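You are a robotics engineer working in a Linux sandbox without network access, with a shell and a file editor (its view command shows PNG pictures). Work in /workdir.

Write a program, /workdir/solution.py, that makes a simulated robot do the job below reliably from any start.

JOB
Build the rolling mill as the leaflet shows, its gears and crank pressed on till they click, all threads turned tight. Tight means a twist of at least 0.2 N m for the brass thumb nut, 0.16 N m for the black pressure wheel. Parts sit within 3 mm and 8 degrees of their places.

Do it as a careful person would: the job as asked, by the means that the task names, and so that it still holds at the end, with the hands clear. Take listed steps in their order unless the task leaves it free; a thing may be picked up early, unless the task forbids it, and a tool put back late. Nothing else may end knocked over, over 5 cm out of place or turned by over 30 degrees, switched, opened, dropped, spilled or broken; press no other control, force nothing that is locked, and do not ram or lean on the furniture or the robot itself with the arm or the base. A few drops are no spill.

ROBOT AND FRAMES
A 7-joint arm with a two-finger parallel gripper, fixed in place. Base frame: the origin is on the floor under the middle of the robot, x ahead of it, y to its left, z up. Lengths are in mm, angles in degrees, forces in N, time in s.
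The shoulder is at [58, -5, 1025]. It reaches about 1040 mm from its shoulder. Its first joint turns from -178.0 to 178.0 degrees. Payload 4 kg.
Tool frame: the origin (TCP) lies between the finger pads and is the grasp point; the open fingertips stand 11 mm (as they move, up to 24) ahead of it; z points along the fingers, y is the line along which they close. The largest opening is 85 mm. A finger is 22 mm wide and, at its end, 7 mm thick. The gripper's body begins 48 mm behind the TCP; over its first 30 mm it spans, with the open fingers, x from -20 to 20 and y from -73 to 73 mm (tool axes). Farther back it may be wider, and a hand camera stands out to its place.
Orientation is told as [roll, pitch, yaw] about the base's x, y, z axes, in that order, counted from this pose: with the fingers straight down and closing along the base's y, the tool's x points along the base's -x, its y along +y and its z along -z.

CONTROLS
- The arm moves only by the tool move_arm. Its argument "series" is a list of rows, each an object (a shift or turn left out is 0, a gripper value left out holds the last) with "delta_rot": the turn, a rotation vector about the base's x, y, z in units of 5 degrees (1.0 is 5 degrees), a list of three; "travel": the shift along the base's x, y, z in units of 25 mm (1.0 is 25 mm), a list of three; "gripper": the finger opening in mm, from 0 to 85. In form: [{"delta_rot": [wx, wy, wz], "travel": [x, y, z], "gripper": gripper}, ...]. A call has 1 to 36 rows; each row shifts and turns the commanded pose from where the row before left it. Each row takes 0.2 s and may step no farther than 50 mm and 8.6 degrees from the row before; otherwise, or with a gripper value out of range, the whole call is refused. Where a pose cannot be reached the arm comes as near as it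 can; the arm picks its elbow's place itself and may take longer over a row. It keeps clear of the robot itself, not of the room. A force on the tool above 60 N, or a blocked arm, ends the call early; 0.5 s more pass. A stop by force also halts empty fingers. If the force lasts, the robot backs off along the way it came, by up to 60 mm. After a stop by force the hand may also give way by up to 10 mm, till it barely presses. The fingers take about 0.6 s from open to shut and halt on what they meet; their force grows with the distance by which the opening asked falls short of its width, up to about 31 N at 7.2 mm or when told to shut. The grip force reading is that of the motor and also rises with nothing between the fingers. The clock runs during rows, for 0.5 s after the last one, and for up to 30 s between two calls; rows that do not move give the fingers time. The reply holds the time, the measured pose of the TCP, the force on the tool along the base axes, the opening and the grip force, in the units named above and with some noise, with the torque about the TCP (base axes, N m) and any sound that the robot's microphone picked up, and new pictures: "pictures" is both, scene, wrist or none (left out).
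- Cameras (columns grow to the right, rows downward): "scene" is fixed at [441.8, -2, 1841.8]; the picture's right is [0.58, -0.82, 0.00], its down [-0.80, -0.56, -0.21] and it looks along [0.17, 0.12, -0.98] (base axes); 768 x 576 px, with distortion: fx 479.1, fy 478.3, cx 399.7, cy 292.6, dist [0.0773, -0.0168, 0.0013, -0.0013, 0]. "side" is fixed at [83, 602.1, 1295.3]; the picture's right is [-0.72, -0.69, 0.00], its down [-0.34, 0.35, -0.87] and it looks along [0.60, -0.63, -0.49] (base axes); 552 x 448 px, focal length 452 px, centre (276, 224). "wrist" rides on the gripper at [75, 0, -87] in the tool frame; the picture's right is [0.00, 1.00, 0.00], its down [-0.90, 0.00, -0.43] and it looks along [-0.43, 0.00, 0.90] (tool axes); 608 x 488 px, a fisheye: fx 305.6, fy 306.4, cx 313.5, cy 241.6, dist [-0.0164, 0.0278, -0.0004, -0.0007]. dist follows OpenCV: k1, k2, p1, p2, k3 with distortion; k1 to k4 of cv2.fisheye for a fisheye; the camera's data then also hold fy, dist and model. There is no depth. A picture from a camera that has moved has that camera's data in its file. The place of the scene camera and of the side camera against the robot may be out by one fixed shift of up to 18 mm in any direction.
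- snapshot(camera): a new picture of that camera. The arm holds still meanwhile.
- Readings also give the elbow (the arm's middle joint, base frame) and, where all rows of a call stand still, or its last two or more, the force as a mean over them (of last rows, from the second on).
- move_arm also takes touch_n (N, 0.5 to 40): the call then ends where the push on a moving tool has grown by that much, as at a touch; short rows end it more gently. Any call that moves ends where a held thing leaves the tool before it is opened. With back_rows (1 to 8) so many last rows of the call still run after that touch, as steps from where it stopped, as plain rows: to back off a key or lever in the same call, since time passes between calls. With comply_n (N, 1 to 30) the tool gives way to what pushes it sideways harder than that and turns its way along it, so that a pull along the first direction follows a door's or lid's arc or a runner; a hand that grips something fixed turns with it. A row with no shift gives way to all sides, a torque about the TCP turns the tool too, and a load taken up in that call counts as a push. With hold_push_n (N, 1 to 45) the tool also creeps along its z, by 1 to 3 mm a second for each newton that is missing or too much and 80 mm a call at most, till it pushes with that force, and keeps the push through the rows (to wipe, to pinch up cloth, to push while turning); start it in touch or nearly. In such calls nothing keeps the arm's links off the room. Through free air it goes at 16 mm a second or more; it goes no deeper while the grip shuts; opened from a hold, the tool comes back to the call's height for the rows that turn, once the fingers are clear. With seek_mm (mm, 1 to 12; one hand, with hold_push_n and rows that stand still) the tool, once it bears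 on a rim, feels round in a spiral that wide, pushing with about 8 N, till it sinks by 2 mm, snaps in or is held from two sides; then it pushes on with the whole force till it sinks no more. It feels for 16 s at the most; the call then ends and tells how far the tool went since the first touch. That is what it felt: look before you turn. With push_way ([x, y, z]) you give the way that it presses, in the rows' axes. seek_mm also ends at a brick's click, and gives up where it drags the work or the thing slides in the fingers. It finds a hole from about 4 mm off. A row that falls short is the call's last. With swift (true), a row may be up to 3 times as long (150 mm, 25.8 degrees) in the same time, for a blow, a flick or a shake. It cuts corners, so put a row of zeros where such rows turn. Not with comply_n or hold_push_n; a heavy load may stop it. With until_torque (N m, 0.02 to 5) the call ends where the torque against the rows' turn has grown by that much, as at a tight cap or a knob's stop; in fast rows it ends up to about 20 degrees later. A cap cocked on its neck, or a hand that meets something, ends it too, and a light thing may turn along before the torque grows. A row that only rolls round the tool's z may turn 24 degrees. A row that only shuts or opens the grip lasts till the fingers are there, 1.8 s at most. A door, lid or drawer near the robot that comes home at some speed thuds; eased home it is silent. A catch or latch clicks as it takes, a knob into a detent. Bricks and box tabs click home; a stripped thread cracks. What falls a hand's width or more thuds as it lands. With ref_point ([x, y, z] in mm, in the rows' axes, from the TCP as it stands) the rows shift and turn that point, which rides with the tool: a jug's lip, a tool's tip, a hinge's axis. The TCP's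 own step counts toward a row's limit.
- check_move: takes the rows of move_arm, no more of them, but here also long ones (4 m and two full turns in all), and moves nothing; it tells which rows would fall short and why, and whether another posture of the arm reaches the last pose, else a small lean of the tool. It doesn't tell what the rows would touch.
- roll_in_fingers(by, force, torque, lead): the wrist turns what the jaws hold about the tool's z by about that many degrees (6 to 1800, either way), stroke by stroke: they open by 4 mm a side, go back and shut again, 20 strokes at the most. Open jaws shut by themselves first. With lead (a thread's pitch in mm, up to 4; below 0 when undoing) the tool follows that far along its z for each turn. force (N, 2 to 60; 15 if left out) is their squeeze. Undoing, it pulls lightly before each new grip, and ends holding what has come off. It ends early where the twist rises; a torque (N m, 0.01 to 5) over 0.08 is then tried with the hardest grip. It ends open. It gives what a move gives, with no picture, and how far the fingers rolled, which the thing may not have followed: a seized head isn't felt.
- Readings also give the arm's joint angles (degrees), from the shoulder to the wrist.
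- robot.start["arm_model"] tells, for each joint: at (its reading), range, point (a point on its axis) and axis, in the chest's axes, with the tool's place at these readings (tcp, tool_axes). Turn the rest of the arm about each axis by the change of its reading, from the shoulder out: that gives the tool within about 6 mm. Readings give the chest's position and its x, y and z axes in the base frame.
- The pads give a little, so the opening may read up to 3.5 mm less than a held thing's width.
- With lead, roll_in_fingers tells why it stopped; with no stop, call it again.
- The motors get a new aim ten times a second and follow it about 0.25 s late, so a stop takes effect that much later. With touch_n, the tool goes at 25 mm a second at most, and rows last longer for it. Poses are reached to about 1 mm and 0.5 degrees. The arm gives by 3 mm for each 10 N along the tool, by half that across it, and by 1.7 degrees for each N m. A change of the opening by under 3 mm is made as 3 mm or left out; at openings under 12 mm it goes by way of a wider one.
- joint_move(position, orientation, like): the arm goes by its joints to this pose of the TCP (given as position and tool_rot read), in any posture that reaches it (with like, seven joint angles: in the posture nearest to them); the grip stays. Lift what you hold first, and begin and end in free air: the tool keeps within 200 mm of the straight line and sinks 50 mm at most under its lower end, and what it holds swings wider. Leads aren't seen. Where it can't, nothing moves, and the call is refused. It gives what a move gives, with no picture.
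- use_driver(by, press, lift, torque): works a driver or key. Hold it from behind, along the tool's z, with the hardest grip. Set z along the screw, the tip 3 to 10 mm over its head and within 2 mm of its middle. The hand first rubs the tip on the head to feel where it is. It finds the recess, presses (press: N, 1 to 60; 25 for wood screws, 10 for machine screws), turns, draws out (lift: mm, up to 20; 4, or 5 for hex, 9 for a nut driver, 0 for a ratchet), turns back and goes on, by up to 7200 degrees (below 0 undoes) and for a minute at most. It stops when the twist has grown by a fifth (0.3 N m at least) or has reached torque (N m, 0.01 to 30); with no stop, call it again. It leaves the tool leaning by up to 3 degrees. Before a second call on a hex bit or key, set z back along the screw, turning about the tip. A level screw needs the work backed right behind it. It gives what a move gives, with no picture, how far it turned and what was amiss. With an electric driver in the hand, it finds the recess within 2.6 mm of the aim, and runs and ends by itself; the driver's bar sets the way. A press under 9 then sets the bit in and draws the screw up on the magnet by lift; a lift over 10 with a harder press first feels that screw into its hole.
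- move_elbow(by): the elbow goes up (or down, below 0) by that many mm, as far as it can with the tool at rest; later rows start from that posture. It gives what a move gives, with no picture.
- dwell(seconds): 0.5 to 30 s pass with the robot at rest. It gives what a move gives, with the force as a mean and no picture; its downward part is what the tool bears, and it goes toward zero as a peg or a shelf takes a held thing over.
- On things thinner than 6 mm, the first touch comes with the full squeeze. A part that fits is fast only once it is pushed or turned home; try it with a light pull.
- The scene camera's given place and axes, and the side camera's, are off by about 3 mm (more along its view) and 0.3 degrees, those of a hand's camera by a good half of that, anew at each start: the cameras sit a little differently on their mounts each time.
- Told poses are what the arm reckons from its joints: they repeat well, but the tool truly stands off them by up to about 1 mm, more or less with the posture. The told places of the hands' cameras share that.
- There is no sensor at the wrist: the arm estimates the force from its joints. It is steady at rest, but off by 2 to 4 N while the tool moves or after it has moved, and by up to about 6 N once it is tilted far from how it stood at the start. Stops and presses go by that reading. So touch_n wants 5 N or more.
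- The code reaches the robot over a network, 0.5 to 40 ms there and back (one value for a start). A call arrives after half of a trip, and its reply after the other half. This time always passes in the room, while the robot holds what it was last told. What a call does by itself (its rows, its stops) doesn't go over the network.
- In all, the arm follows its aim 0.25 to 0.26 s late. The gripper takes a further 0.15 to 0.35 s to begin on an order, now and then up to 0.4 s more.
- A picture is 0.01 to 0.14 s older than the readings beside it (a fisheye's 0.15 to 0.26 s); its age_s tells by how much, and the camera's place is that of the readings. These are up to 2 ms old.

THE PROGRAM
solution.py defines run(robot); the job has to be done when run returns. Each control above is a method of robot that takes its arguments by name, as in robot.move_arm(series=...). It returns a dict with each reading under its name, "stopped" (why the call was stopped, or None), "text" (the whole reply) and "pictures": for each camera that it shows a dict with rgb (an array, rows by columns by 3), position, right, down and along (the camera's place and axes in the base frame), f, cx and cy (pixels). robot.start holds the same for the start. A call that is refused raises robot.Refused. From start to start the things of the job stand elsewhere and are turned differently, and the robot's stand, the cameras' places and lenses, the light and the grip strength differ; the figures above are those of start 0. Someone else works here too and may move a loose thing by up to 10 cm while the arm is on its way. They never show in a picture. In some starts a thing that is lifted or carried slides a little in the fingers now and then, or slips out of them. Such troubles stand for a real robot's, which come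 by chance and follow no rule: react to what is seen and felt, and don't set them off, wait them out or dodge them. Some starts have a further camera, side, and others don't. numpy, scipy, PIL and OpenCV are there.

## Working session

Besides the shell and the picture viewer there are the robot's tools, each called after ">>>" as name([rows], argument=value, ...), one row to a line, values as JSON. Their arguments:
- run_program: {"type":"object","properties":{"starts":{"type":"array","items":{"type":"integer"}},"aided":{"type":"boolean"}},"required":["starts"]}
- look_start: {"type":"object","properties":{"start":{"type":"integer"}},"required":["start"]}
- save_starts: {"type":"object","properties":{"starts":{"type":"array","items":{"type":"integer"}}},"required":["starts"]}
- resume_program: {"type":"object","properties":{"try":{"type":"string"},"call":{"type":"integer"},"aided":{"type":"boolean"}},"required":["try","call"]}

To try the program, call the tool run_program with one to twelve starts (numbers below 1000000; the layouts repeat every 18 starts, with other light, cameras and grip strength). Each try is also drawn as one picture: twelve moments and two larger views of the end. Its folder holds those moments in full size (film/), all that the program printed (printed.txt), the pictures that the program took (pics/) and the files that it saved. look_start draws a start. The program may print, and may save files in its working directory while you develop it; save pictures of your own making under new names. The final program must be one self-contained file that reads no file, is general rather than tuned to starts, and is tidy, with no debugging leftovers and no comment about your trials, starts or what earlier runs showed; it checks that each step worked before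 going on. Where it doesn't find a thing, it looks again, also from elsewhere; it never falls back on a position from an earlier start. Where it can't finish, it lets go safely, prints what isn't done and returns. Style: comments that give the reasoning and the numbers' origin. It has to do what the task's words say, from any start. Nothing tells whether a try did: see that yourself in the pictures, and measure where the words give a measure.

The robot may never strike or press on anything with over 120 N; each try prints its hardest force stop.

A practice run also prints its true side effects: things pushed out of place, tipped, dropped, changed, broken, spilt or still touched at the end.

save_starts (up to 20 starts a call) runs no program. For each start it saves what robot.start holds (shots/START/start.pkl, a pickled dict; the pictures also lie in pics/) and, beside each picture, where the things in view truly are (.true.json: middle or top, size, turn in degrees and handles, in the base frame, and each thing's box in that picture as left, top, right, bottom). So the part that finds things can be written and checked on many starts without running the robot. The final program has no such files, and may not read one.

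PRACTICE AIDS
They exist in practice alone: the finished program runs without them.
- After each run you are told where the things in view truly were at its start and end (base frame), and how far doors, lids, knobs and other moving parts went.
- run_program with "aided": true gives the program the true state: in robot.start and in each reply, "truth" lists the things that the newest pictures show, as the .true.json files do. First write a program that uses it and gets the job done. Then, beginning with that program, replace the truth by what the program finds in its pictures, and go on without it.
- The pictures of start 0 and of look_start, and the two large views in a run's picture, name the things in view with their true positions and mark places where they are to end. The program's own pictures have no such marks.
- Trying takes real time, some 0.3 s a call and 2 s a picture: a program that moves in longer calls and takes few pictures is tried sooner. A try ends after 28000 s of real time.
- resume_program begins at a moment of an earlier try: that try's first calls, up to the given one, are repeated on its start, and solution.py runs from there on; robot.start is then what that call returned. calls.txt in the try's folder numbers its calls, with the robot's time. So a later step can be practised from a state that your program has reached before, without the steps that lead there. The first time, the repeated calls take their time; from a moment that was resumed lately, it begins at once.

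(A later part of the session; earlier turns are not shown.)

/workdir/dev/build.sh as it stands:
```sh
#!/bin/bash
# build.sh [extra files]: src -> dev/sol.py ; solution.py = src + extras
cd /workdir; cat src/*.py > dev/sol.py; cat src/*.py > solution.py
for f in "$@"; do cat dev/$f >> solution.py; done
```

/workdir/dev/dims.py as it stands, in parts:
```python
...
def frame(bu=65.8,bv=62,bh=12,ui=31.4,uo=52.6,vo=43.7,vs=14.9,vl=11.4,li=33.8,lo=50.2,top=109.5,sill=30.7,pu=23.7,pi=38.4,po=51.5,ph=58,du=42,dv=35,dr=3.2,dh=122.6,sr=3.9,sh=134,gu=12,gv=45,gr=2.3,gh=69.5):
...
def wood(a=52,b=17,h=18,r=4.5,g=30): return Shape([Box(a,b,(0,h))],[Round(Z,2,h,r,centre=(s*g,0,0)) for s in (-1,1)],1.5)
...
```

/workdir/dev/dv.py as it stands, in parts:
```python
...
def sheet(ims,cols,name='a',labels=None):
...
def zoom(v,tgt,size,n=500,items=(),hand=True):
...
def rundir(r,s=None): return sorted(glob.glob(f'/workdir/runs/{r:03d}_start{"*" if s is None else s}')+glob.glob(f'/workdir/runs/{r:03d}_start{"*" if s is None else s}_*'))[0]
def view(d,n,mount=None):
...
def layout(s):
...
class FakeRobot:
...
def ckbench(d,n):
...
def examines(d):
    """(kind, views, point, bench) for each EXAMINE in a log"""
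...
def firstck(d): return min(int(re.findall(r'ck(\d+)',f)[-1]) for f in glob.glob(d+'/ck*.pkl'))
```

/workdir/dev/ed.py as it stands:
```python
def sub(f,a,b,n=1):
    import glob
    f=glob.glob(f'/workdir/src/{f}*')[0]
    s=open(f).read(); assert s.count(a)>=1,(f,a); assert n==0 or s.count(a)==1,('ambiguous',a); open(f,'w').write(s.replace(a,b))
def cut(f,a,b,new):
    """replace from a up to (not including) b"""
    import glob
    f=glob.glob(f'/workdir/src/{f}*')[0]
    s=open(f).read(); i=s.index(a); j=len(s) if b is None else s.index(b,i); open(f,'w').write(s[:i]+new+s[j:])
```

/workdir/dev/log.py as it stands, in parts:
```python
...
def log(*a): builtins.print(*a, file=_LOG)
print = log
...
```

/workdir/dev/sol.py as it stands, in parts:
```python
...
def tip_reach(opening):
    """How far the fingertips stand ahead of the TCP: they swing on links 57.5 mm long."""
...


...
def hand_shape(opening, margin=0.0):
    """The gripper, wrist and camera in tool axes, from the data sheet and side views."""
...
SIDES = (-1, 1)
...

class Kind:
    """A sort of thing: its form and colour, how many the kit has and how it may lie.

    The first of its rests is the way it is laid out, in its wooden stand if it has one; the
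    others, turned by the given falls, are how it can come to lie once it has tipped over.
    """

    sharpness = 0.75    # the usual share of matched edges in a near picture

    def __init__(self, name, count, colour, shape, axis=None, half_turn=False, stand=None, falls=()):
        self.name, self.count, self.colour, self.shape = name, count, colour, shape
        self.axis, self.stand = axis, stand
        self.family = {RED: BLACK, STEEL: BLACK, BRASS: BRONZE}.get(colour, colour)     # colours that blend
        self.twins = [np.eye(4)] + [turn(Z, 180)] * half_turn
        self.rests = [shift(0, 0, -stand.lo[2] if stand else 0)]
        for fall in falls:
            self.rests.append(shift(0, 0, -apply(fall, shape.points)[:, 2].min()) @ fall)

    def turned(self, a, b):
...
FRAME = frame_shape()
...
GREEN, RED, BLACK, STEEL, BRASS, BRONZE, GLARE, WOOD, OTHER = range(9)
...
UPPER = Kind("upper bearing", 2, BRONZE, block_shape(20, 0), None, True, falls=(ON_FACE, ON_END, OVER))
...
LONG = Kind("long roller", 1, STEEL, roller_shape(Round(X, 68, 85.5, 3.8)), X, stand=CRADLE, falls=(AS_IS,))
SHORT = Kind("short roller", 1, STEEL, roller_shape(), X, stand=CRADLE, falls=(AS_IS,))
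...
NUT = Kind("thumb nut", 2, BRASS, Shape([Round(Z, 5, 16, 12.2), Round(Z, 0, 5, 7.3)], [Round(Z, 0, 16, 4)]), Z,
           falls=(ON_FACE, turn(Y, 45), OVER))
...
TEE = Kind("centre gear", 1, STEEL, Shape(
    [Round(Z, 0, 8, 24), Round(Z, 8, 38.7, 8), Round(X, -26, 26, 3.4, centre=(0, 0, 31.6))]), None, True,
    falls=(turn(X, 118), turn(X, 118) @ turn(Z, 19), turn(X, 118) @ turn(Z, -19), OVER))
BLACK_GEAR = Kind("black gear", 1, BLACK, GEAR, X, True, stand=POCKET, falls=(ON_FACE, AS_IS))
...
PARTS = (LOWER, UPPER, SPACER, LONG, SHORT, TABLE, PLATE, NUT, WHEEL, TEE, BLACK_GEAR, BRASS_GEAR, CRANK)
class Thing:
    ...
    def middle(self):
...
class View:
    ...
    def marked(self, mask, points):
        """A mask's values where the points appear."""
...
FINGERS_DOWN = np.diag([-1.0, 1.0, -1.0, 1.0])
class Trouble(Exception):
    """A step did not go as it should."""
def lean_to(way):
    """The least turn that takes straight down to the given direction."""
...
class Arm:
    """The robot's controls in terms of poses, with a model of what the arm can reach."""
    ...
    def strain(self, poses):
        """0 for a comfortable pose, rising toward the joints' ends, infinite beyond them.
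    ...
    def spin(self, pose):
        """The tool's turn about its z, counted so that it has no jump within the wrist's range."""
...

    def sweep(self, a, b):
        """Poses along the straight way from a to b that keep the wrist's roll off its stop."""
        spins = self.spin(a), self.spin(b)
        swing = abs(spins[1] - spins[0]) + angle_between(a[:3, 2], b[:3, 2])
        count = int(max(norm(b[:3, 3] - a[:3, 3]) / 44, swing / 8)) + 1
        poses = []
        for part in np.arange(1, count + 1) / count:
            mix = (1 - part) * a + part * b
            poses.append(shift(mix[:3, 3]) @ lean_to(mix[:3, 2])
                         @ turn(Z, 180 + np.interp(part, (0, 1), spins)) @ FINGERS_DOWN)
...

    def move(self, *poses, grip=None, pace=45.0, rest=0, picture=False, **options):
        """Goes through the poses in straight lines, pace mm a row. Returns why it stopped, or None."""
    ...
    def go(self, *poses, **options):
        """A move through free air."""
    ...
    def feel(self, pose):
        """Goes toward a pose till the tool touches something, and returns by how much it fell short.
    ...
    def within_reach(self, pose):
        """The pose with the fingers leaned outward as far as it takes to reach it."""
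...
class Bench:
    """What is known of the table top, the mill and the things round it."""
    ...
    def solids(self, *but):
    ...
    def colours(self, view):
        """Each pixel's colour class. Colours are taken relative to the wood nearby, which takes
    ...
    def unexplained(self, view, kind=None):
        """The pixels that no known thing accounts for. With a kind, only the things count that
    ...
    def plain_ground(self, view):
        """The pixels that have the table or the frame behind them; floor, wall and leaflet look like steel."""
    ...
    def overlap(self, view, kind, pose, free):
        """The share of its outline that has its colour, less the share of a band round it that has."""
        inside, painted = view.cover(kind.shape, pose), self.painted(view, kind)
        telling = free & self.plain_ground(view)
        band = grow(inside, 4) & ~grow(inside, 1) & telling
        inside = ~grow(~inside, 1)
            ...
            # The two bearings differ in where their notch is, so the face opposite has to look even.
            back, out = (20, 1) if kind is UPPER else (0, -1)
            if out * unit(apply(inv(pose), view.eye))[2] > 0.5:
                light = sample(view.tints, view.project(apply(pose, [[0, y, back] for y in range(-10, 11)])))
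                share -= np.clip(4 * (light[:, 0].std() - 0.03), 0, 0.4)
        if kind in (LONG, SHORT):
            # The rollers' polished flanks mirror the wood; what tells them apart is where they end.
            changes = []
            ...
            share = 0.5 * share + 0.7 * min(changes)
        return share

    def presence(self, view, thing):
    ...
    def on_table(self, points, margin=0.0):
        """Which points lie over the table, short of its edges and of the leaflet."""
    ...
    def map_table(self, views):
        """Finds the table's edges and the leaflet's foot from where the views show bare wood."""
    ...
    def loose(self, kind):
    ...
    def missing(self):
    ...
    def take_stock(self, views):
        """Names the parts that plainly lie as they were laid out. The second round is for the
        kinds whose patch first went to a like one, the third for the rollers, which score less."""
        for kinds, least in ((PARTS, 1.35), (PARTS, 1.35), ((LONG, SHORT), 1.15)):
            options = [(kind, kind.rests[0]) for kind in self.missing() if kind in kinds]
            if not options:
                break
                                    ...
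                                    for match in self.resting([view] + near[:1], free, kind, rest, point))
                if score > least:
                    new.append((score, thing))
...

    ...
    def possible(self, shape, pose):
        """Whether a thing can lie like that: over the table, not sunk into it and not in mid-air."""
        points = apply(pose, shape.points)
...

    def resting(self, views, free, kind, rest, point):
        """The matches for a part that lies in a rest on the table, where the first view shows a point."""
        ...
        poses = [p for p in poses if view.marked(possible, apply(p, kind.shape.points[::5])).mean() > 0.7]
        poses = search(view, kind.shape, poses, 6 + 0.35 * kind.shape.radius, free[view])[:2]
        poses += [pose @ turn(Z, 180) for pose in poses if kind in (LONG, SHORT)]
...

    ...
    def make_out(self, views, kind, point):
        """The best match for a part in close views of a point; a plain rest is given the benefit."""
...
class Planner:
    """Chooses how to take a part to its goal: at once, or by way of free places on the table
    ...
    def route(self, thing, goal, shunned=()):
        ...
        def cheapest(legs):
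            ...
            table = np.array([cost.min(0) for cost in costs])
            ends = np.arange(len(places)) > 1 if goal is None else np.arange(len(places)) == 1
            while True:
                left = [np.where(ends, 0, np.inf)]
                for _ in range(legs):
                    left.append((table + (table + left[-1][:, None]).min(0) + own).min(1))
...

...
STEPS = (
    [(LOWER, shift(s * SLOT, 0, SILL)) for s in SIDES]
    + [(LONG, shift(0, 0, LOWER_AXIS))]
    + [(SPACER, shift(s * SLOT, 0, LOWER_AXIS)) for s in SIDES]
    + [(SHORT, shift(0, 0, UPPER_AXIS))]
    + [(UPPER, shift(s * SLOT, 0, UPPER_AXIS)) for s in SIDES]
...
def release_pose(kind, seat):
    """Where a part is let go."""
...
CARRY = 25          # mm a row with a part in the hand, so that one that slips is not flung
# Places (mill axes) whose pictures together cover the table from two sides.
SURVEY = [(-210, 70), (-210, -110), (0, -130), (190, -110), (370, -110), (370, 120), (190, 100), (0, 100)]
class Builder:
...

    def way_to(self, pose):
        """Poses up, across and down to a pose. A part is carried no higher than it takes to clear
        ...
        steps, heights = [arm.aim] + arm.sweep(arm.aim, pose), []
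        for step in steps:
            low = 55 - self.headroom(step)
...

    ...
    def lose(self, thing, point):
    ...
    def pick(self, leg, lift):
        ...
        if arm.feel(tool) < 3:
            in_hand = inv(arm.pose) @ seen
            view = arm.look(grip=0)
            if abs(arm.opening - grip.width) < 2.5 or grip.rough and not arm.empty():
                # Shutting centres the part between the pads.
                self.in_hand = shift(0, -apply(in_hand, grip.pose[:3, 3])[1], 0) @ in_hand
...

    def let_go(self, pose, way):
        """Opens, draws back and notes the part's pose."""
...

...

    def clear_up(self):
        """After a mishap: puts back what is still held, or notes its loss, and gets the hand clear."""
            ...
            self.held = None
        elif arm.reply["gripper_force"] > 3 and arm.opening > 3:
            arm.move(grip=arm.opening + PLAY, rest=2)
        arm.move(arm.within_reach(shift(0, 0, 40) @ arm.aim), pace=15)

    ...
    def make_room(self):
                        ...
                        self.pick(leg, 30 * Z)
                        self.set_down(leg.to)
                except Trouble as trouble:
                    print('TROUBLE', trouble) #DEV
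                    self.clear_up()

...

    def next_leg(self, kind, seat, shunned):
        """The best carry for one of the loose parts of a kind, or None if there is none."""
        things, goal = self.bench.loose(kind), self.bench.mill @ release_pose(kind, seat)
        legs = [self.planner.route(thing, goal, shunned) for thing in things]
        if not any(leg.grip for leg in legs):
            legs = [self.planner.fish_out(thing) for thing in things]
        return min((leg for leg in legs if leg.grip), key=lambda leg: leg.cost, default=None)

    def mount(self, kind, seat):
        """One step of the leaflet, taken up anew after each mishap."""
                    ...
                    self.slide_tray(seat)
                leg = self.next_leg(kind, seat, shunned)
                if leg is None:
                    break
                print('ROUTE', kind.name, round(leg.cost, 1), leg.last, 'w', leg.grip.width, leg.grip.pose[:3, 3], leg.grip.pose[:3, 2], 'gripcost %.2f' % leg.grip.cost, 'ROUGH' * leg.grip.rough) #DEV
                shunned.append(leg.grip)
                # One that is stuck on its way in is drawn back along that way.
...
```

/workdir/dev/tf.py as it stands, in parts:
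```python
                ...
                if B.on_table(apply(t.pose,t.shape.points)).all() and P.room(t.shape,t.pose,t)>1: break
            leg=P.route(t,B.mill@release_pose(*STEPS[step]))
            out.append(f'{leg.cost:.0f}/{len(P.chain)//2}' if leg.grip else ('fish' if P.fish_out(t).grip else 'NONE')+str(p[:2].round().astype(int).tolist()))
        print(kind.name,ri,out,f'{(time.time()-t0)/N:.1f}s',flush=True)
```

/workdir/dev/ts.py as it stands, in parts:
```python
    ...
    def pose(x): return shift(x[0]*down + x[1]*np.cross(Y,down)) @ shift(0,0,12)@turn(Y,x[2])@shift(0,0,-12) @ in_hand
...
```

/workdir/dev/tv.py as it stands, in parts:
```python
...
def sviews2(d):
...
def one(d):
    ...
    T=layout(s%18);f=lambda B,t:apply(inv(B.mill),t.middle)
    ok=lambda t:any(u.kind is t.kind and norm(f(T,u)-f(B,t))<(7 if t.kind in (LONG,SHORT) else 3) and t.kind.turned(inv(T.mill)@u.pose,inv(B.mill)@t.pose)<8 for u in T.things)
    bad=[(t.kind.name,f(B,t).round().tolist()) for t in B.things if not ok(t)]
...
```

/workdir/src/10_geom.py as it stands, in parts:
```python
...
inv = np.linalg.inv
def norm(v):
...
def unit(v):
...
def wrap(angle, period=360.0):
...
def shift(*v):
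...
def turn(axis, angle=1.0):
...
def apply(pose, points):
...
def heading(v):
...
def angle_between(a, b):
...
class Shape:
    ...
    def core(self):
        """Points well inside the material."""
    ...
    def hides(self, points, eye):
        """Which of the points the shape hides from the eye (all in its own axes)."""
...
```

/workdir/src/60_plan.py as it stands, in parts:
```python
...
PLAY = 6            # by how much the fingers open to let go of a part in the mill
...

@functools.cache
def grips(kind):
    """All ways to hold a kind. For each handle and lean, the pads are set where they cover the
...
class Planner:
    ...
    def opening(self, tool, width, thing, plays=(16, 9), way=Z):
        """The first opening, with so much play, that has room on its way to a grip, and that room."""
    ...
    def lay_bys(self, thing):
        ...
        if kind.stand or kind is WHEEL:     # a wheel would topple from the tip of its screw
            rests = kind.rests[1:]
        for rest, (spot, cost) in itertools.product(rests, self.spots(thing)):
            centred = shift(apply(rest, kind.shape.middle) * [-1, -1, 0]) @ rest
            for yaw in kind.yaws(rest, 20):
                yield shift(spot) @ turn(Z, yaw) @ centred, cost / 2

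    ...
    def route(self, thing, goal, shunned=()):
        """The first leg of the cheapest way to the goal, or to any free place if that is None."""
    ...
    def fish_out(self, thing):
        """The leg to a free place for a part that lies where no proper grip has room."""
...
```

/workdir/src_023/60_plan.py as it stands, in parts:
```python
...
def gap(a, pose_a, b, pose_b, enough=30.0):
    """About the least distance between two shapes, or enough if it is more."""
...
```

```bash
cd /workdir/dev; cat > q.py <<'E'
from tv import *
ims=[];lab=[]
for r,s in ((20,4),(22,12)):
    d=rundir(r,s);B=Bench(ckbench(d,firstck(d)).mill);T=layout(s%18);vs=sviews2(d);B.map_table(vs);print('==',s);seen=set()
    def match(self,views,free,kind,pose,spread):
        r=M(self,views,free,kind,pose,spread);t=r[1]
        if kind in (LONG,SHORT) and r[0]>1.0 and round(r[0],2) not in seen:
            seen.add(round(r[0],2))
            u=min([u for u in T.things if u.kind in (LONG,SHORT)],key=lambda u:norm(apply(inv(T.mill),u.middle)-apply(inv(B.mill),t.middle)))
            e=inv(inv(T.mill)@u.pose)@inv(B.mill)@t.pose
            print(kind.name[:5],'on',u.kind.name[:5],e[:2,3].round(1),round(heading(e[:3,0])),'score %.2f'%r[0],[(v.n,(lambda x:x and round(float(x),2))(self.overlap(v,kind,t.pose,free[v]))) for v in views])
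            if abs(heading(e[:3,0]))>7:
                for v in views: ims.append(zoom(v,t.middle,200,400,[(t.shape,t.pose)]));lab.append(f'{s} {v.n} {r[0]:.2f}')
        return r
    M=Bench.match;Bench.match=match;sol.print=lambda *a:0;B.take_stock(vs);Bench.match=M
sheet(ims[:8],4,labels=lab)
E
python3 q.py
```

```text
== 4
long  on short [0.  3.1] 177 score 1.13 [(7, 0.39), (5, 1.06)]
long  on short [0.  3.3] 178 score 1.09 [(7, 0.39), (5, 1.06)]
short on short [-0.1  3. ] -3 score 1.36 [(7, 1.11), (5, 0.66)]
short on short [0.  3.3] 178 score 1.12 [(7, 0.39), (5, 1.06)]
short on short [0. 3.] 177 score 1.15 [(7, 0.39), (5, 1.06)]
short on short [-0.1  3. ] -3 score 1.35 [(7, 1.11), (5, 0.65)]
long  on long  [-0.3 -0. ] 0 score 1.58 [(7, 1.08), (8, 1.07)]
== 12
long  on long  [31.3  2. ] -176 score 1.23 [(5, 0.89), (7, 0.94)]
long  on long  [30.5 -6.5] 177 score 1.08 [(5, 0.75), (7, 0.9)]
short on short [-0.3  2.8] -3 score 1.62 [(7, 1.11), (5, 0.97)]
short on short [-0.3  2.8] -3 score 1.61 [(7, 1.11), (5, 0.97)]
long  on long  [-0.3  1. ] 2 score 1.39 [(7, 1.06), (5, 0.92)]
long  on long  [-0.2 -0. ] 0 score 1.56 [(7, 1.1), (5, 0.95)]
```

View /workdir/pics/a.png

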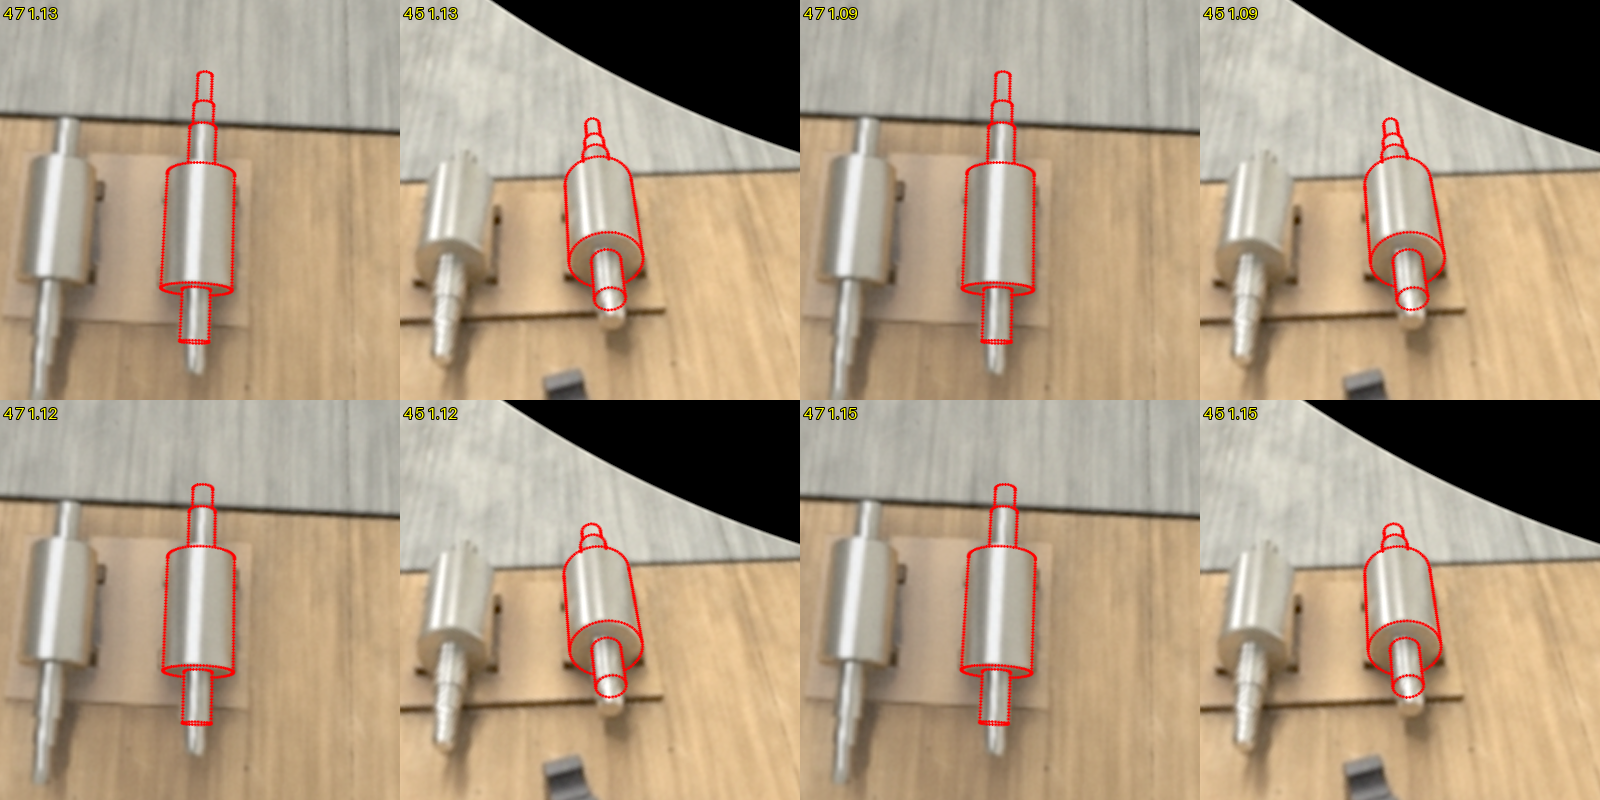

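```bash
cd /workdir/dev; cat > q.py <<'E'
from ed import *
cut('50', "            # The rollers' polished flanks mirror", "        return share\n", '''            # What tells the rollers and their two ways round apart is where they end. That only
            # shows from the side, as their polished end faces mirror the wood.
            ray, changes = unit(apply(inv(pose), view.eye)), []
            across = np.outer(range(-8, 9, 2), unit(np.cross(X, ray)))
            for end, out in ((kind.shape.lo[0], -1), (kind.shape.hi[0], 1)):
                points = apply(pose, [[(end + s * out * d) * X + across for d in range(5, 12)] for s in SIDES])
                if abs(ray[0]) > 0.6 or view.marked(free, points).mean((1, 2)).min() < 0.5:
                    return None
                changes.append(view.marked(spilt & free, points[0]).any(1).mean()
                               - view.marked(spilt & telling, points[1]).any(1).mean())
            share += 0.7 * min(changes) - 0.4
''')
sub('50', "6 + 0.35 * kind.shape.radius, free[view])[:2]", "6 + 0.35 * kind.shape.radius, free[view])[:2 + (kind in (LONG, SHORT))]")
E
python3 q.py; ./build.sh log.py ck.py; sed -i 's/@t.pose)<8 /@t.pose)<12 /' tv.py;  OMP_NUM_THREADS=1 OPENBLAS_NUM_THREADS=1 python3 tv.py '02[023]_*'
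```

```text
ns/020_start1 1 [1.58, 1.74] false 0.95 long  [-225.   61.] min 1.55 
s/020_start16 16 [1.38, 1.61] false 0.93 long  [-193.   82.] min 1.5  MISS ['pressure wheel']
ns/020_start2 2 [1.67, 1.66] false 0.94 short [-195.   -8.] min 1.59 
s/020_start27 9 [1.37, 1.64] false 0.92 short [-226.   -5.] min 1.56  MISS ['pressure wheel']
s/020_start34 16 [1.69, 1.7] false 0.95 short [-206.   12.] min 1.52  MISS ['pressure wheel']
ns/020_start4 4 [1.56, 1.59] false 0.84 short [-288.    0.] min 1.45 
ns/020_start5 5 [1.6, 1.59] false 0.86 short [-197.   -7.] min 1.46 
ns/020_start9 9 [1.53, 1.6] false 0.83 long  [-223.   65.] min 1.46  MISS ['pressure wheel']
s/022_start10 10 [1.67, 1.56] false 0.92 short [-231.   21.] min 1.46 
s/022_start11 11 [1.66, 1.67] false 1.05 short [-267.   51.] min 1.49 
s/022_start12 12 [1.64, 1.7] false 0.91 long  [-218.   74.] min 1.54 
s/022_start13 13 [1.65, 1.68] false 0.94 short [-276.   46.] min 1.45 
s/022_start15 15 [1.68, 1.7] false 0.98 short [-277.   63.] min 1.49 
s/022_start17 17 [1.52, 1.6] false 0.83 short [-288.  130.] min 1.4 
ns/022_start3 3 [1.51, 1.54] false 1.21 long  [-247.   21.] min 1.39 
ns/022_start6 6 [1.7, 1.53] false 0.97 short [-223.   31.] min 1.41 
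ns/022_start7 7 [1.45, 1.37] false 0.74 long  [-221.   40.] min 1.46 
ns/022_start8 8 [1.55, 1.57] false 0.84 short [-275.   24.] min 1.45 
s/023_start18 0 [1.58, 1.49] false 0.92 long  [-224.  116.] min 1.56 
s/023_start19 1 [1.58, 1.71] false 0.94 long  [-226.   61.] min 1.48 
s/023_start20 2 [1.68, 1.55] false 0.95 short [-195.   -8.] min 1.52 
s/023_start22 4 [1.65, 1.65] false 0.94 short [-287.    0.] min 1.5 
s/023_start24 6 [1.65, 1.54] false 0.90 short [-223.   31.] min 1.46 
s/023_start25 7 [1.65, 1.66] false 0.95 short [-230.   40.] min 1.55 
s/023_start28 10 [1.71, 1.7] false 1.00 short [-231.   21.] min 1.56 
s/023_start30 12 [1.57, 1.65] false 1.12 short [-227.   78.] min 1.47 
s/023_start32 14 [1.67, 1.79] false 1.00 long  [-215.   89.] min 1.57 
s/023_start33 15 [1.74, 1.76] false 1.03 short [-277.   62.] min 1.51 
```

```bash
cd /workdir/dev; cat > q.py <<'E'
from ed import *
sub('50', '''        """Names the parts that plainly lie as they were laid out. The second round is for the
        kinds whose patch first went to a like one, the third for the rollers, which score less."""
        for kinds, least in ((PARTS, 1.35), (PARTS, 1.35), ((LONG, SHORT), 1.15)):
            options = [(kind, kind.rests[0]) for kind in self.missing() if kind in kinds]
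''','''        """Names the parts that plainly lie as they were laid out. The second round is for the
        kinds whose patch first went to a like one."""
        for _ in range(2):
            options = [(kind, kind.rests[0]) for kind in self.missing()]
''')
sub('50','if score > least:','if score > 1.35:')
E
python3 q.py; ./build.sh log.py ck.py; cat > te.py <<'E'
from dv import *
import sol,sys
cv2.setNumThreads(1)
def one(d):
    out=[];sol.print=lambda *a:0
    old=[l for l in open(d+'/log.txt') if l.startswith('EXAMINE')]
    for (k,ns,p,B),l in zip(examines(d),old):
        if ONLY and ONLY not in k.name: continue
        vs=[view(d,n) for n in ns];s,t=B.make_out(vs,k,p)
        out.append(f"{d[-11:]} {k.name:14} {ns[0]} old {l.split(']')[2].strip()}] new {s:.2f} {apply(inv(B.mill),t.middle).round(1)} {[(lambda x:x and round(float(x),2))(B.overlap(v,k,t.pose,B.unexplained(v,k))) for v in vs]}")
    return out
ONLY=sys.argv[1]
if __name__=='__main__':
    import multiprocessing as mp
    ds=sorted(sum([glob.glob(f'/workdir/runs/{p}') for p in sys.argv[2:]],[]))
    with mp.Pool(2) as p:
        for l in p.imap(one,ds):
            for x in l: print(x,flush=True)
E
export OMP_NUM_THREADS=1 OPENBLAS_NUM_THREADS=1; timeout 570 python3 te.py roller '022_*' '023_start2[028]' '023_start33'
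```

```text
/022_start3 long roller    15 old 0.0 [-214.67  268.47   22.] new 0.00 [-263.7  306.9   22. ] [None, None, None]
/022_start3 long roller    18 old 1.37 [-246.44   18.48   22.] new 1.39 [-246.5   18.5   22. ] [None, 1.14, 0.87]
023_start20 long roller    51 old 0.4 [121.68 159.53  76.72] new 0.06 [126.2 101.1  17. ] [None, None, None]
023_start20 long roller    54 old 0.98 [-94.99 -55.86  17.88] new 0.85 [-95.  -55.9  17.9] [None, 1.0, 0.01]
023_start20 long roller    59 old 0.0 [-309.5   263.62   22.] new 0.00 [-309.5  263.6   22. ] [None, None, None]
023_start20 long roller    63 old 0.0 [ 83.06 321.3   22.] new 0.10 [ 64.8 117.5  17. ] [None, None, None]
023_start22 long roller    47 old 0.06 [139.74  99.46  22.] new 0.02 [138.1  98.6  72.2] [None, None, None]
023_start22 long roller    50 old 1.53 [-172.34   15.13   17.] new 1.57 [-172.3   15.1   17. ] [0.98, 1.14, None]
023_start22 long roller    57 old 1.47 [265.07 193.46  17.] new 1.52 [265.1 193.5  17. ] [1.06, 0.91, 1.11]
023_start28 short roller   42 old 1.5 [-124.73  -71.24   17.] new 1.46 [-124.8  -71.1   17. ] [None, 1.02, 0.91]
023_start33 long roller    52 old 0.46 [-13.07 -11.32  17.] new 0.21 [ 8.6  2.4 81.7] [None, None, None]
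023_start33 long roller    55 old 0.85 [11.99 -0.09 79.45] new 0.20 [-3.   3.1 22. ] [None, 0.32, -0.19]
023_start33 long roller    59 old 0.83 [12.68 -0.16 80.25] new 0.57 [-12.2  87.8  22. ] [0.47, None, None]
023_start33 long roller    63 old 0.56 [232.55 333.9   17.] new 0.00 [231.8 322.5  22. ] [None, None, None]
023_start33 long roller    70 old 0.21 [ -6.94 -51.14  22.] new 0.31 [-20.4 -45.5  22. ] [None, None, None]
023_start33 long roller    74 old 0.19 [-11.18  30.89  45.57] new 0.19 [-11.2  30.9  45.6] [None, None, None]
023_start33 long roller    78 old 0.24 [-48.86  20.76  17.] new 0.24 [-48.9  20.8  17. ] [None, None, None]
023_start33 long roller    82 old 0.0 [-153.17  274.8    22.] new 0.00 [-195.4  308.7   22. ] [None, None, None]
023_start33 long roller    86 old 0.95 [117.71 254.62 211.] new 0.00 [ 52.7 330.8  22. ] [None, None, None]
023_start33 long roller    89 old 1.42 [12.4  -0.26 80.55] new 1.54 [12.5 -0.2 80.5] [None, 1.01, 1.09]
```

```bash
cd /workdir/dev; cat > q.py <<'E'
from ed import *
sub('50', '''        telling = free & self.plain_ground(view)
''','''        back = inv(self.mill)
        if FRAME.hides(apply(back @ pose, kind.shape.core[:40]), apply(back, view.eye)).mean() > 0.1:
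            free = free & (self.colours(view) != GREEN)
        telling = free & self.plain_ground(view)
''')
sub('50','''            back, out = (20, 1) if kind is UPPER else (0, -1)
''','''            face, out = (20, 1) if kind is UPPER else (0, -1)
''')
sub('50','[[0, y, back] for y','[[0, y, face] for y')
cut('50','        """Whether a thing can lie like that','    def resting(','''        """Whether a thing can lie like that: over the table, neither sunk into anything nor in mid-air."""
        points = apply(pose, shape.points)
        height = points[:, 2].min() - self.level
        return bool(self.on_table(points, -12).mean() > 0.9 and min(height, gap(shape, pose, FRAME, self.mill)) > -4
                    and (height < 20 or any(gap(shape, pose, *solid) < 5 for solid in self.solids())))

''')

# --- planner
sub('60','''            rests = kind.rests[1:]
        for rest, (spot''','''            rests = kind.rests[1:]
        if toppled(thing):
            rests = [resting_on(turn(X, 38), kind.shape)]
        for rest, (spot''')
sub('60','''@functools.cache
def grips(kind):''','''def toppled(thing):
    """The centre gear cannot be turned from its side to upright in one grip. It is put down on its
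    rim, leaning by 38 degrees, and falls flat from there, as it would from up to 60."""
    return thing.kind is TEE and thing.pose[2, 2] < 0.5


@functools.cache
def grips(kind):''')
sub('25','''        self.rests = [shift(0, 0, -stand.lo[2] if stand else 0)]
        for fall in falls:
            self.rests.append(shift(0, 0, -apply(fall, shape.points)[:, 2].min()) @ fall)
''','''        self.rests = [shift(0, 0, -stand.lo[2] if stand else 0)] + [resting_on(fall, shape) for fall in falls]
''')
sub('25','''class Kind:''','''def resting_on(pose, shape):
    """The pose raised or lowered so that the shape touches the level z = 0."""
    return shift(0, 0, -apply(pose, shape.points)[:, 2].min()) @ pose


class Kind:''')
open('../src/60_plan.py','a').write('''
    def shove(self, thing):
        """For a part that the open fingers cannot get at: from where to where the shut ones can
        push it, along the level it lies on, so that it has the most room after 50 mm."""
        hand, foot = hand_shape(0), apply(thing.pose, thing.shape.points)[:, 2].min()
        ways = [(self.bench.mill @ turn(Z, bearing))[:3, 0] for bearing in range(0, 360, 15)]
        rooms = [[self.room(thing.shape, shift(far * way + 2 * Z) @ thing.pose, thing, enough=40)
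                  for far in range(10, 51, 10)] for way in ways]
        for room, way in sorted(zip(rooms, ways), key=lambda entry: -entry[0][-1]):
            if min(room) < -1 or not self.bench.on_table(thing.middle + 50 * way, 40):
                continue
            for lean, yaw in itertools.product((0, 15, -15, 30, -30, 45, -45), range(0, 360, 30)):
                tool = (shift(*thing.middle[:2], foot + 3 + 11 * abs(np.sin(np.radians(lean))))
                        @ turn(Z, heading(way) + yaw) @ turn(Y, lean) @ FINGERS_DOWN @ shift(0, 0, -tip_reach(0)))
                while gap(hand, tool, thing.shape, thing.pose) < 2:
                    tool = shift(-2 * way) @ tool
                path = [shift(step) @ tool for step in (0 * Z, 20 * Z, 40 * Z, 18 * way, 35 * way, 53 * way)]
                if all(self.arm.strain(pose) < 4 and self.room(hand, pose, thing) > 1 for pose in path):
                    return path[0], path[-1]
''')

# --- arm
cut('40','    def sweep(self, a, b):','    def move(','''    def sweep(self, a, b, via=()):
        """Poses from a to b, by way of some places, that keep the wrist's roll off its stop."""
        spins, corners = (self.spin(a), self.spin(b)), np.array([a[:3, 3], *via, b[:3, 3]])
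        lengths = np.r_[0, np.cumsum(norm(np.diff(corners, axis=0)))]
        swing = abs(spins[1] - spins[0]) + angle_between(a[:3, 2], b[:3, 2])
        count = int(max(lengths[-1] / 44, swing / 8)) + 1
        poses = []
        for part in np.arange(1, count + 1) / count:
            place = [np.interp(part * lengths[-1], lengths, column) for column in corners.T]
            poses.append(shift(place) @ lean_to((1 - part) * a[:3, 2] + part * b[:3, 2])
                         @ turn(Z, 180 + np.interp(part, (0, 1), spins)) @ FINGERS_DOWN)
        return poses

''')

# --- builder
cut('70','    def way_to(self, pose):','        for step in steps:','''    def round_mill(self, a, b):
        """Places between a and b (mill axes) that keep the way as far from the mill as its ends are,
        up to BERTH, so that a part is not carried over the open frame."""
        berth = min(BERTH, norm(a[:2]), norm(b[:2]))
        if norm(np.linspace(a, b, 20)[:, :2]).min() >= 0.9 * berth:
            return []
        via = apply(turn(Z, heading(a) + wrap(heading(b) - heading(a)) / 2), [berth, 0, (a[2] + b[2]) / 2])
        return [*self.round_mill(a, via), via, *self.round_mill(via, b)]

    def detour(self, pose):
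        """The places by which a held part goes to a pose: it leaves or enters the mill by the nearest side."""
        back = inv(self.bench.mill)
        a, b = (apply(back @ tool @ self.in_hand, [0, 0, 0]) for tool in (self.arm.aim, pose))
        ends = []
        for end, other in ((a, b), (b, a)):
            out = end * [1, 1, 0] if norm(end[:2]) > 10 else np.sign(other[1]) * Y
            ends.append(max(BERTH, norm(end[:2])) * unit(out) + end[2] * Z)
        places = np.array([ends[0], *self.round_mill(*ends), ends[1]])
        offsets = np.linspace(apply(back, self.arm.aim[:3, 3]) - a, apply(back, pose[:3, 3]) - b, len(places))
        return apply(self.bench.mill, places + offsets)

    def way_to(self, pose):
        """Poses up, across and down to a pose. A part is carried no higher than it takes to clear
        the tallest loose one, 45 mm, and the mill, so that it would not fall far."""
        arm = self.arm
        steps, heights = [arm.aim] + arm.sweep(arm.aim, pose, self.detour(pose) if self.held else ()), []
''')
sub('70','''# Places (mill axes) whose''','''BERTH = 125         # the frame's base reaches 90 mm from its middle, and a part 35 mm from the fingers
# Places (mill axes) whose''')
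sub('70','''            in_hand = inv(arm.pose) @ seen
''','''            in_hand = inv(arm.pose) @ seen
            if grip.rough:
                arm.move(grip=0, rest=2)    # the part may jerk round, which ends the call
''')
cut('70','    def let_go(self, pose, way):','    def clear_up','''    def let_go(self, pose, way, play=PLAY):
        """Opens, draws back and notes the part's pose."""
        arm, thing = self.arm, self.held
        arm.go(grip=self.width + play, rest=2)
        thing.pose, self.held = pose, None
        arm.go(arm.within_reach(shift(40 * way) @ arm.aim), pace=15)

    def set_down(self, pose):
        arm = self.arm
        tool = pose @ inv(self.in_hand)
        arm.go(*self.way_to(shift(0, 0, 20) @ tool), pace=CARRY, rest=2)
        arm.feel(shift(0, 0, -1) @ tool)
        self.let_go(pose, Z, self.planner.opening(tool, self.width, self.held, (16, PLAY))[0] - self.width)

    def shove(self, thing):
        """Pushes a part out of a tight spot, if that can be done, and has it looked for anew."""
        arm, stroke = self.arm, self.planner.shove(thing)
        print('SHOVE', thing.kind.name, stroke and [apply(inv(self.bench.mill), p[:3, 3]) for p in stroke]) #DEV
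        if stroke:
            arm.go(*self.way_to(shift(0, 0, 150) @ stroke[0]), rest=2)
            arm.go(grip=0, rest=3)
            if arm.feel(stroke[0]) < 3:
                arm.feel(stroke[1])
            arm.go(arm.within_reach(shift(0, 0, 150) @ arm.aim), pace=CARRY)
        self.lose(thing, thing.middle)

''')
sub('70','''        elif arm.reply["gripper_force"] > 3 and arm.opening > 3:
''','''        elif arm.opening > 3:
''')
cut('70','''        things, goal = self.bench.loose(kind), self''','    def mount(','''        goal = self.bench.mill @ release_pose(kind, seat)
        legs = [self.planner.route(thing, None if toppled(thing) else goal, shunned) for thing in things]
        leg = min(legs, key=lambda leg: leg.cost)
        return leg if leg.grip else self.planner.fish_out(things[0])

''')
sub('70','''    def next_leg(self, kind, seat, shunned):
        """The best carry for one of the loose parts of a kind, or None if there is none."""
''','''    def next_leg(self, kind, seat, shunned):
        """The best carry for one of the loose parts of a kind; one that lies on the mill goes first."""
        things = sorted(self.bench.loose(kind), key=lambda thing: norm((thing.pose - self.bench.mill)[:2, 3]))
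        if not things:
            raise Trouble(f"the {kind.name} is nowhere to be seen")
        if norm((things[0].pose - self.bench.mill)[:2, 3]) < 80:
            things = things[:1]
''')
cut('70','''                leg = self.next_leg(kind, seat, shunned)''',"                print('ROUTE'",'''                leg = self.next_leg(kind, seat, shunned)
                if leg.grip is None:
                    self.shove(leg.thing)
                    continue
''')
sub('70','''                self.set_down(leg.to)
                shunned.pop()
                if leg.grip.rough:
''','''                settles = leg.grip.rough or toppled(leg.thing)
                self.set_down(leg.to)
                shunned.pop()
                if settles:
''')
E
python3 q.py; ./build.sh log.py ck.py; sed -i "s/leg=P.route(t,B.mill@release_pose(\*STEPS\[step\]))/leg=P.route(t,None if toppled(t) else B.mill@release_pose(*STEPS[step]))/; s/.grip else 'NONE')/.grip else 'shove' if P.shove(t) else 'NONE')/" tf.py; (timeout 560 python3 tf.py centre,long > /tmp/a.txt &  timeout 560 python3 tf.py thumb,pressure,centre,black > /tmp/b.txt; wait); cat /tmp/a.txt /tmp/b.txt
```

```text
long roller 1 ['5/1', '5/1', '5/1', '5/1', 'fish[-123, -40]', '5/1'] 0.4s
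centre gear 0 ['5/1', '12/1', '4/1', '4/1', '4/1', '4/1'] 1.2s
centre gear 1 ['fish[335, 171]', 'fish[422, 70]', '8/1', '7/1', 'fish[103, -95]', 'fish[91, 125]'] 0.7s
centre gear 2 ['7/1', 'fish[406, 29]', '8/1', 'fish[298, 96]', 'fish[228, -96]', '8/1'] 0.6s
centre gear 3 ['10/1', 'fish[442, 21]', '7/1', 'fish[106, 0]', 'fish[132, -93]', '7/1'] 0.7s
centre gear 4 ['fish[291, 177]', 'fish[226, 38]', 'fish[95, 62]', 'fish[280, 168]', 'fish[247, -126]', 'fish[223, 143]'] 0.9s
thumb nut 0 ['4/1', '5/1', '4/1', '5/1', '5/1', '5/1'] 0.7s
thumb nut 1 ['11/2', 'fish[98, -23]', 'fish[18, 75]', '12/2', '12/2', '12/2'] 2.5s
thumb nut 2 ['6/1', '7/1', '6/1', '7/1', 'NONE[88, -37]', '6/1'] 1.9s
thumb nut 3 ['19/2', '18/2', '23/2', '18/2', '17/2', '18/2'] 1.7s
pressure wheel 0 ['4/1', '4/1', '4/1', '4/1', '4/1', '4/1'] 0.5s
pressure wheel 1 ['13/2', '13/2', '16/2', '13/2', '13/2', '15/2'] 0.8s
pressure wheel 2 ['fish[102, 7]', '6/1', '7/1', '11/1', '9/1', '10/1'] 0.7s
pressure wheel 3 ['19/2', '18/2', '17/2', '17/2', '18/2', '17/2'] 0.9s
centre gear 0 ['9/1', '5/1', '4/1', '4/1', '5/1', '4/1'] 1.2s
centre gear 1 ['7/1', 'fish[250, 61]', '7/1', 'fish[135, -4]', 'fish[245, -56]', '7/1'] 0.6s
centre gear 2 ['10/1', 'fish[397, 60]', 'fish[248, 108]', 'fish[341, 130]', 'fish[146, -35]', '9/1'] 0.7s
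centre gear 3 ['fish[221, 87]', 'NONE[472, 78]', '7/1', '7/1', 'fish[177, 9]', 'fish[266, 151]'] 1.8s
centre gear 4 ['fish[100, 74]', 'fish[223, 69]', 'fish[278, 98]', 'fish[106, 83]', 'fish[203, -119]', 'fish[224, 147]'] 0.8s
black gear 1 ['11/1', '16/2', 'NONE[97, -26]', '9/1', '14/1', '9/1'] 2.4s
black gear 2 ['8/1', '10/1', '8/1', '8/1', '8/1', 'fish[99, -19]'] 1.4s
```

```bash
cd /workdir/dev; cat > q.py <<'E'
from ed import *
sub('60','''        if toppled(thing):
            rests = [resting_on(turn(X, 38), kind.shape)]
''','''        if toppled(thing):
            rests = [kind.rests[1], ON_RIM]
''')
cut('60','def toppled(thing):','@functools.cache\ndef grips','''# The centre gear cannot be turned from its side to upright in one grip. It is put down on its
# rim, leaning by 38 degrees, and falls flat from there, as it would from up to 60.
ON_RIM = resting_on(turn(X, 38), TEE.shape)


def toppled(thing):
    return thing.kind is TEE and thing.pose[2, 2] < 0.5


''')
sub('60','''            ends = np.arange(len(places)) > 1 if goal is None else np.arange(len(places)) == 1
''','''            ends = np.arange(len(places)) > 1 if goal is None else np.arange(len(places)) == 1
            if toppled(thing):
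                ends = np.isclose([place[2, 2] for place in places], ON_RIM[2, 2])
''')
sub('70',"self.planner.route(thing, None if toppled(thing) else goal, shunned)","self.planner.route(thing, goal, shunned)")
E
python3 q.py; ./build.sh log.py ck.py; sed -i "s/None if toppled(t) else //" tf.py; timeout 560 python3 tf.py centre
cat > q.py <<'E'
from dv import *
for r,s,kind,ri,p in ((20,5,NUT,2,[88,-37,0]),(22,7,BLACK_GEAR,1,[97,-26,0]),(23,18,LONG,1,[-94,50,0])):
    step=min(k for k,(kk,_) in enumerate(STEPS) if kk is kind)
    d=rundir(r,s);B=ckbench(d,firstck(d));arm=Arm(FakeRobot(s%18));P=Planner(arm,B)
    for kk,seat in STEPS[:step]:
        t=B.loose(kk)[0];t.pose=B.mill@seat;t.loose=False
    t=B.loose(kind)[0];t.pose=B.mill@shift(p)@turn(Z,90)@kind.rests[ri]
    print(kind.name,apply(inv(B.mill),arm.shoulder),[(u.kind.name,apply(inv(B.mill),u.middle).round()) for u in B.things if u.loose and norm(u.middle-t.middle)<120])
    ways = [(B.mill @ turn(Z, bearing))[:3, 0] for bearing in range(0, 360, 30)]
    print(np.array([[P.room(t.shape, shift(far * way + 2 * Z) @ t.pose, t, enough=40) for far in range(10, 51, 10)] for way in ways]).T.round())
    print(P.shove(t))
E
python3 q.py
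```

```text
centre gear 0 ['6/1', '5/1', '4/1', '4/1', '4/1', '4/1'] 1.1s
centre gear 1 ['13/2', '18/2', '12/2', '12/2', '12/2', '12/2'] 0.5s
centre gear 2 ['12/2', '14/2', '12/2', '12/2', '12/2', '12/2'] 0.5s
centre gear 3 ['13/2', '14/2', '12/2', '12/2', '12/2', '13/2'] 0.7s
centre gear 4 ['13/2', '13/2', '13/2', '13/2', '13/2', '13/2'] 0.6s
thumb nut [-249.66 -587.99  284.92] [('thumb nut', array([ 88., -31.,  11.])), ('thumb nut', array([ 91., -75.,   8.])), ('brass gear', array([  61., -148.,   22.])), ('black gear', array([ 111., -144.,   22.]))]
[[ 17.  19.  15.  10.   5.   2.   0.   2.   5.  10.  11.  14.]
 [ 17.  24.  20.  10.   0.  -7.  -7.  -7.   0.   1.   4.  10.]
 [ 21.  28.  21.  10.  -5.  -7.  -7.  -7.  -4.  -4.  -1.  10.]
 [ 26.  28.  23.  10.  -7.  -8. -10.  -7.  -4.  -4.  -4.  13.]
 [ 30.  34.  25.  10.  -7.  -8. -10.  -6.  -1.  -4.  -2.  17.]]
None
black gear [ 146.75 -529.01  285.42] [('black gear', array([ 97., -26.,   6.]))]
[[ 4. -0. -3. -3. -2.  2.  4.  6.  9. 14. 14. 10.]
 [ 3. -2. -5. -5. -5. -2. -2. -2.  4. 14. 21. 12.]
 [ 1. -3. -3. -3. -1. -2. -2. -2. -1. 14. 29. 16.]
 [-0. -4. -3. -5. -2. -2. -2. -2. -6. 14. 34. 20.]
 [-1. -3. -3. -3. -2. -2. -2. -2. -5. 14. 39. 24.]]
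None
long roller [-350.71 -487.35  285.12] [('thumb nut', array([-61., 111.,   8.])), ('upper bearing', array([-143.,  -40.,   10.])), ('long roller', array([-94.,  66.,  17.]))]
[[  2.   3.   6.  11.  14.  17.  21.  20.  16.  11.   6.   3.]
 [ -8.  -5.   2.   6.  14.  22.  20.  19.  21.  12.   2.  -5.]
 [-14. -13.  -3.   4.  19.  27.  16.  11.  13.  10.  -3. -13.]
 [-16. -14.  -6.   4.  24.  19.   9.   3.   5.   1.  -8. -10.]
 [-14. -14.  -2.   4.  29.  13.   4.  -5.   3.  -7. -13. -14.]]
(array([[  0.84,   0.5 ,  -0.22, 667.33],
       [  0.48,  -0.87,  -0.13, 196.22],
       [ -0.26,   0.  ,  -0.97, 768.92],
       [  0.  ,   0.  ,   0.  ,   1.  ]]), array([[  0.84,   0.5 ,  -0.22, 621.41],
       [  0.48,  -0.87,  -0.13, 222.68],
       [ -0.26,   0.  ,  -0.97, 768.92],
       [  0.  ,   0.  ,   0.  ,   1.  ]]))
```

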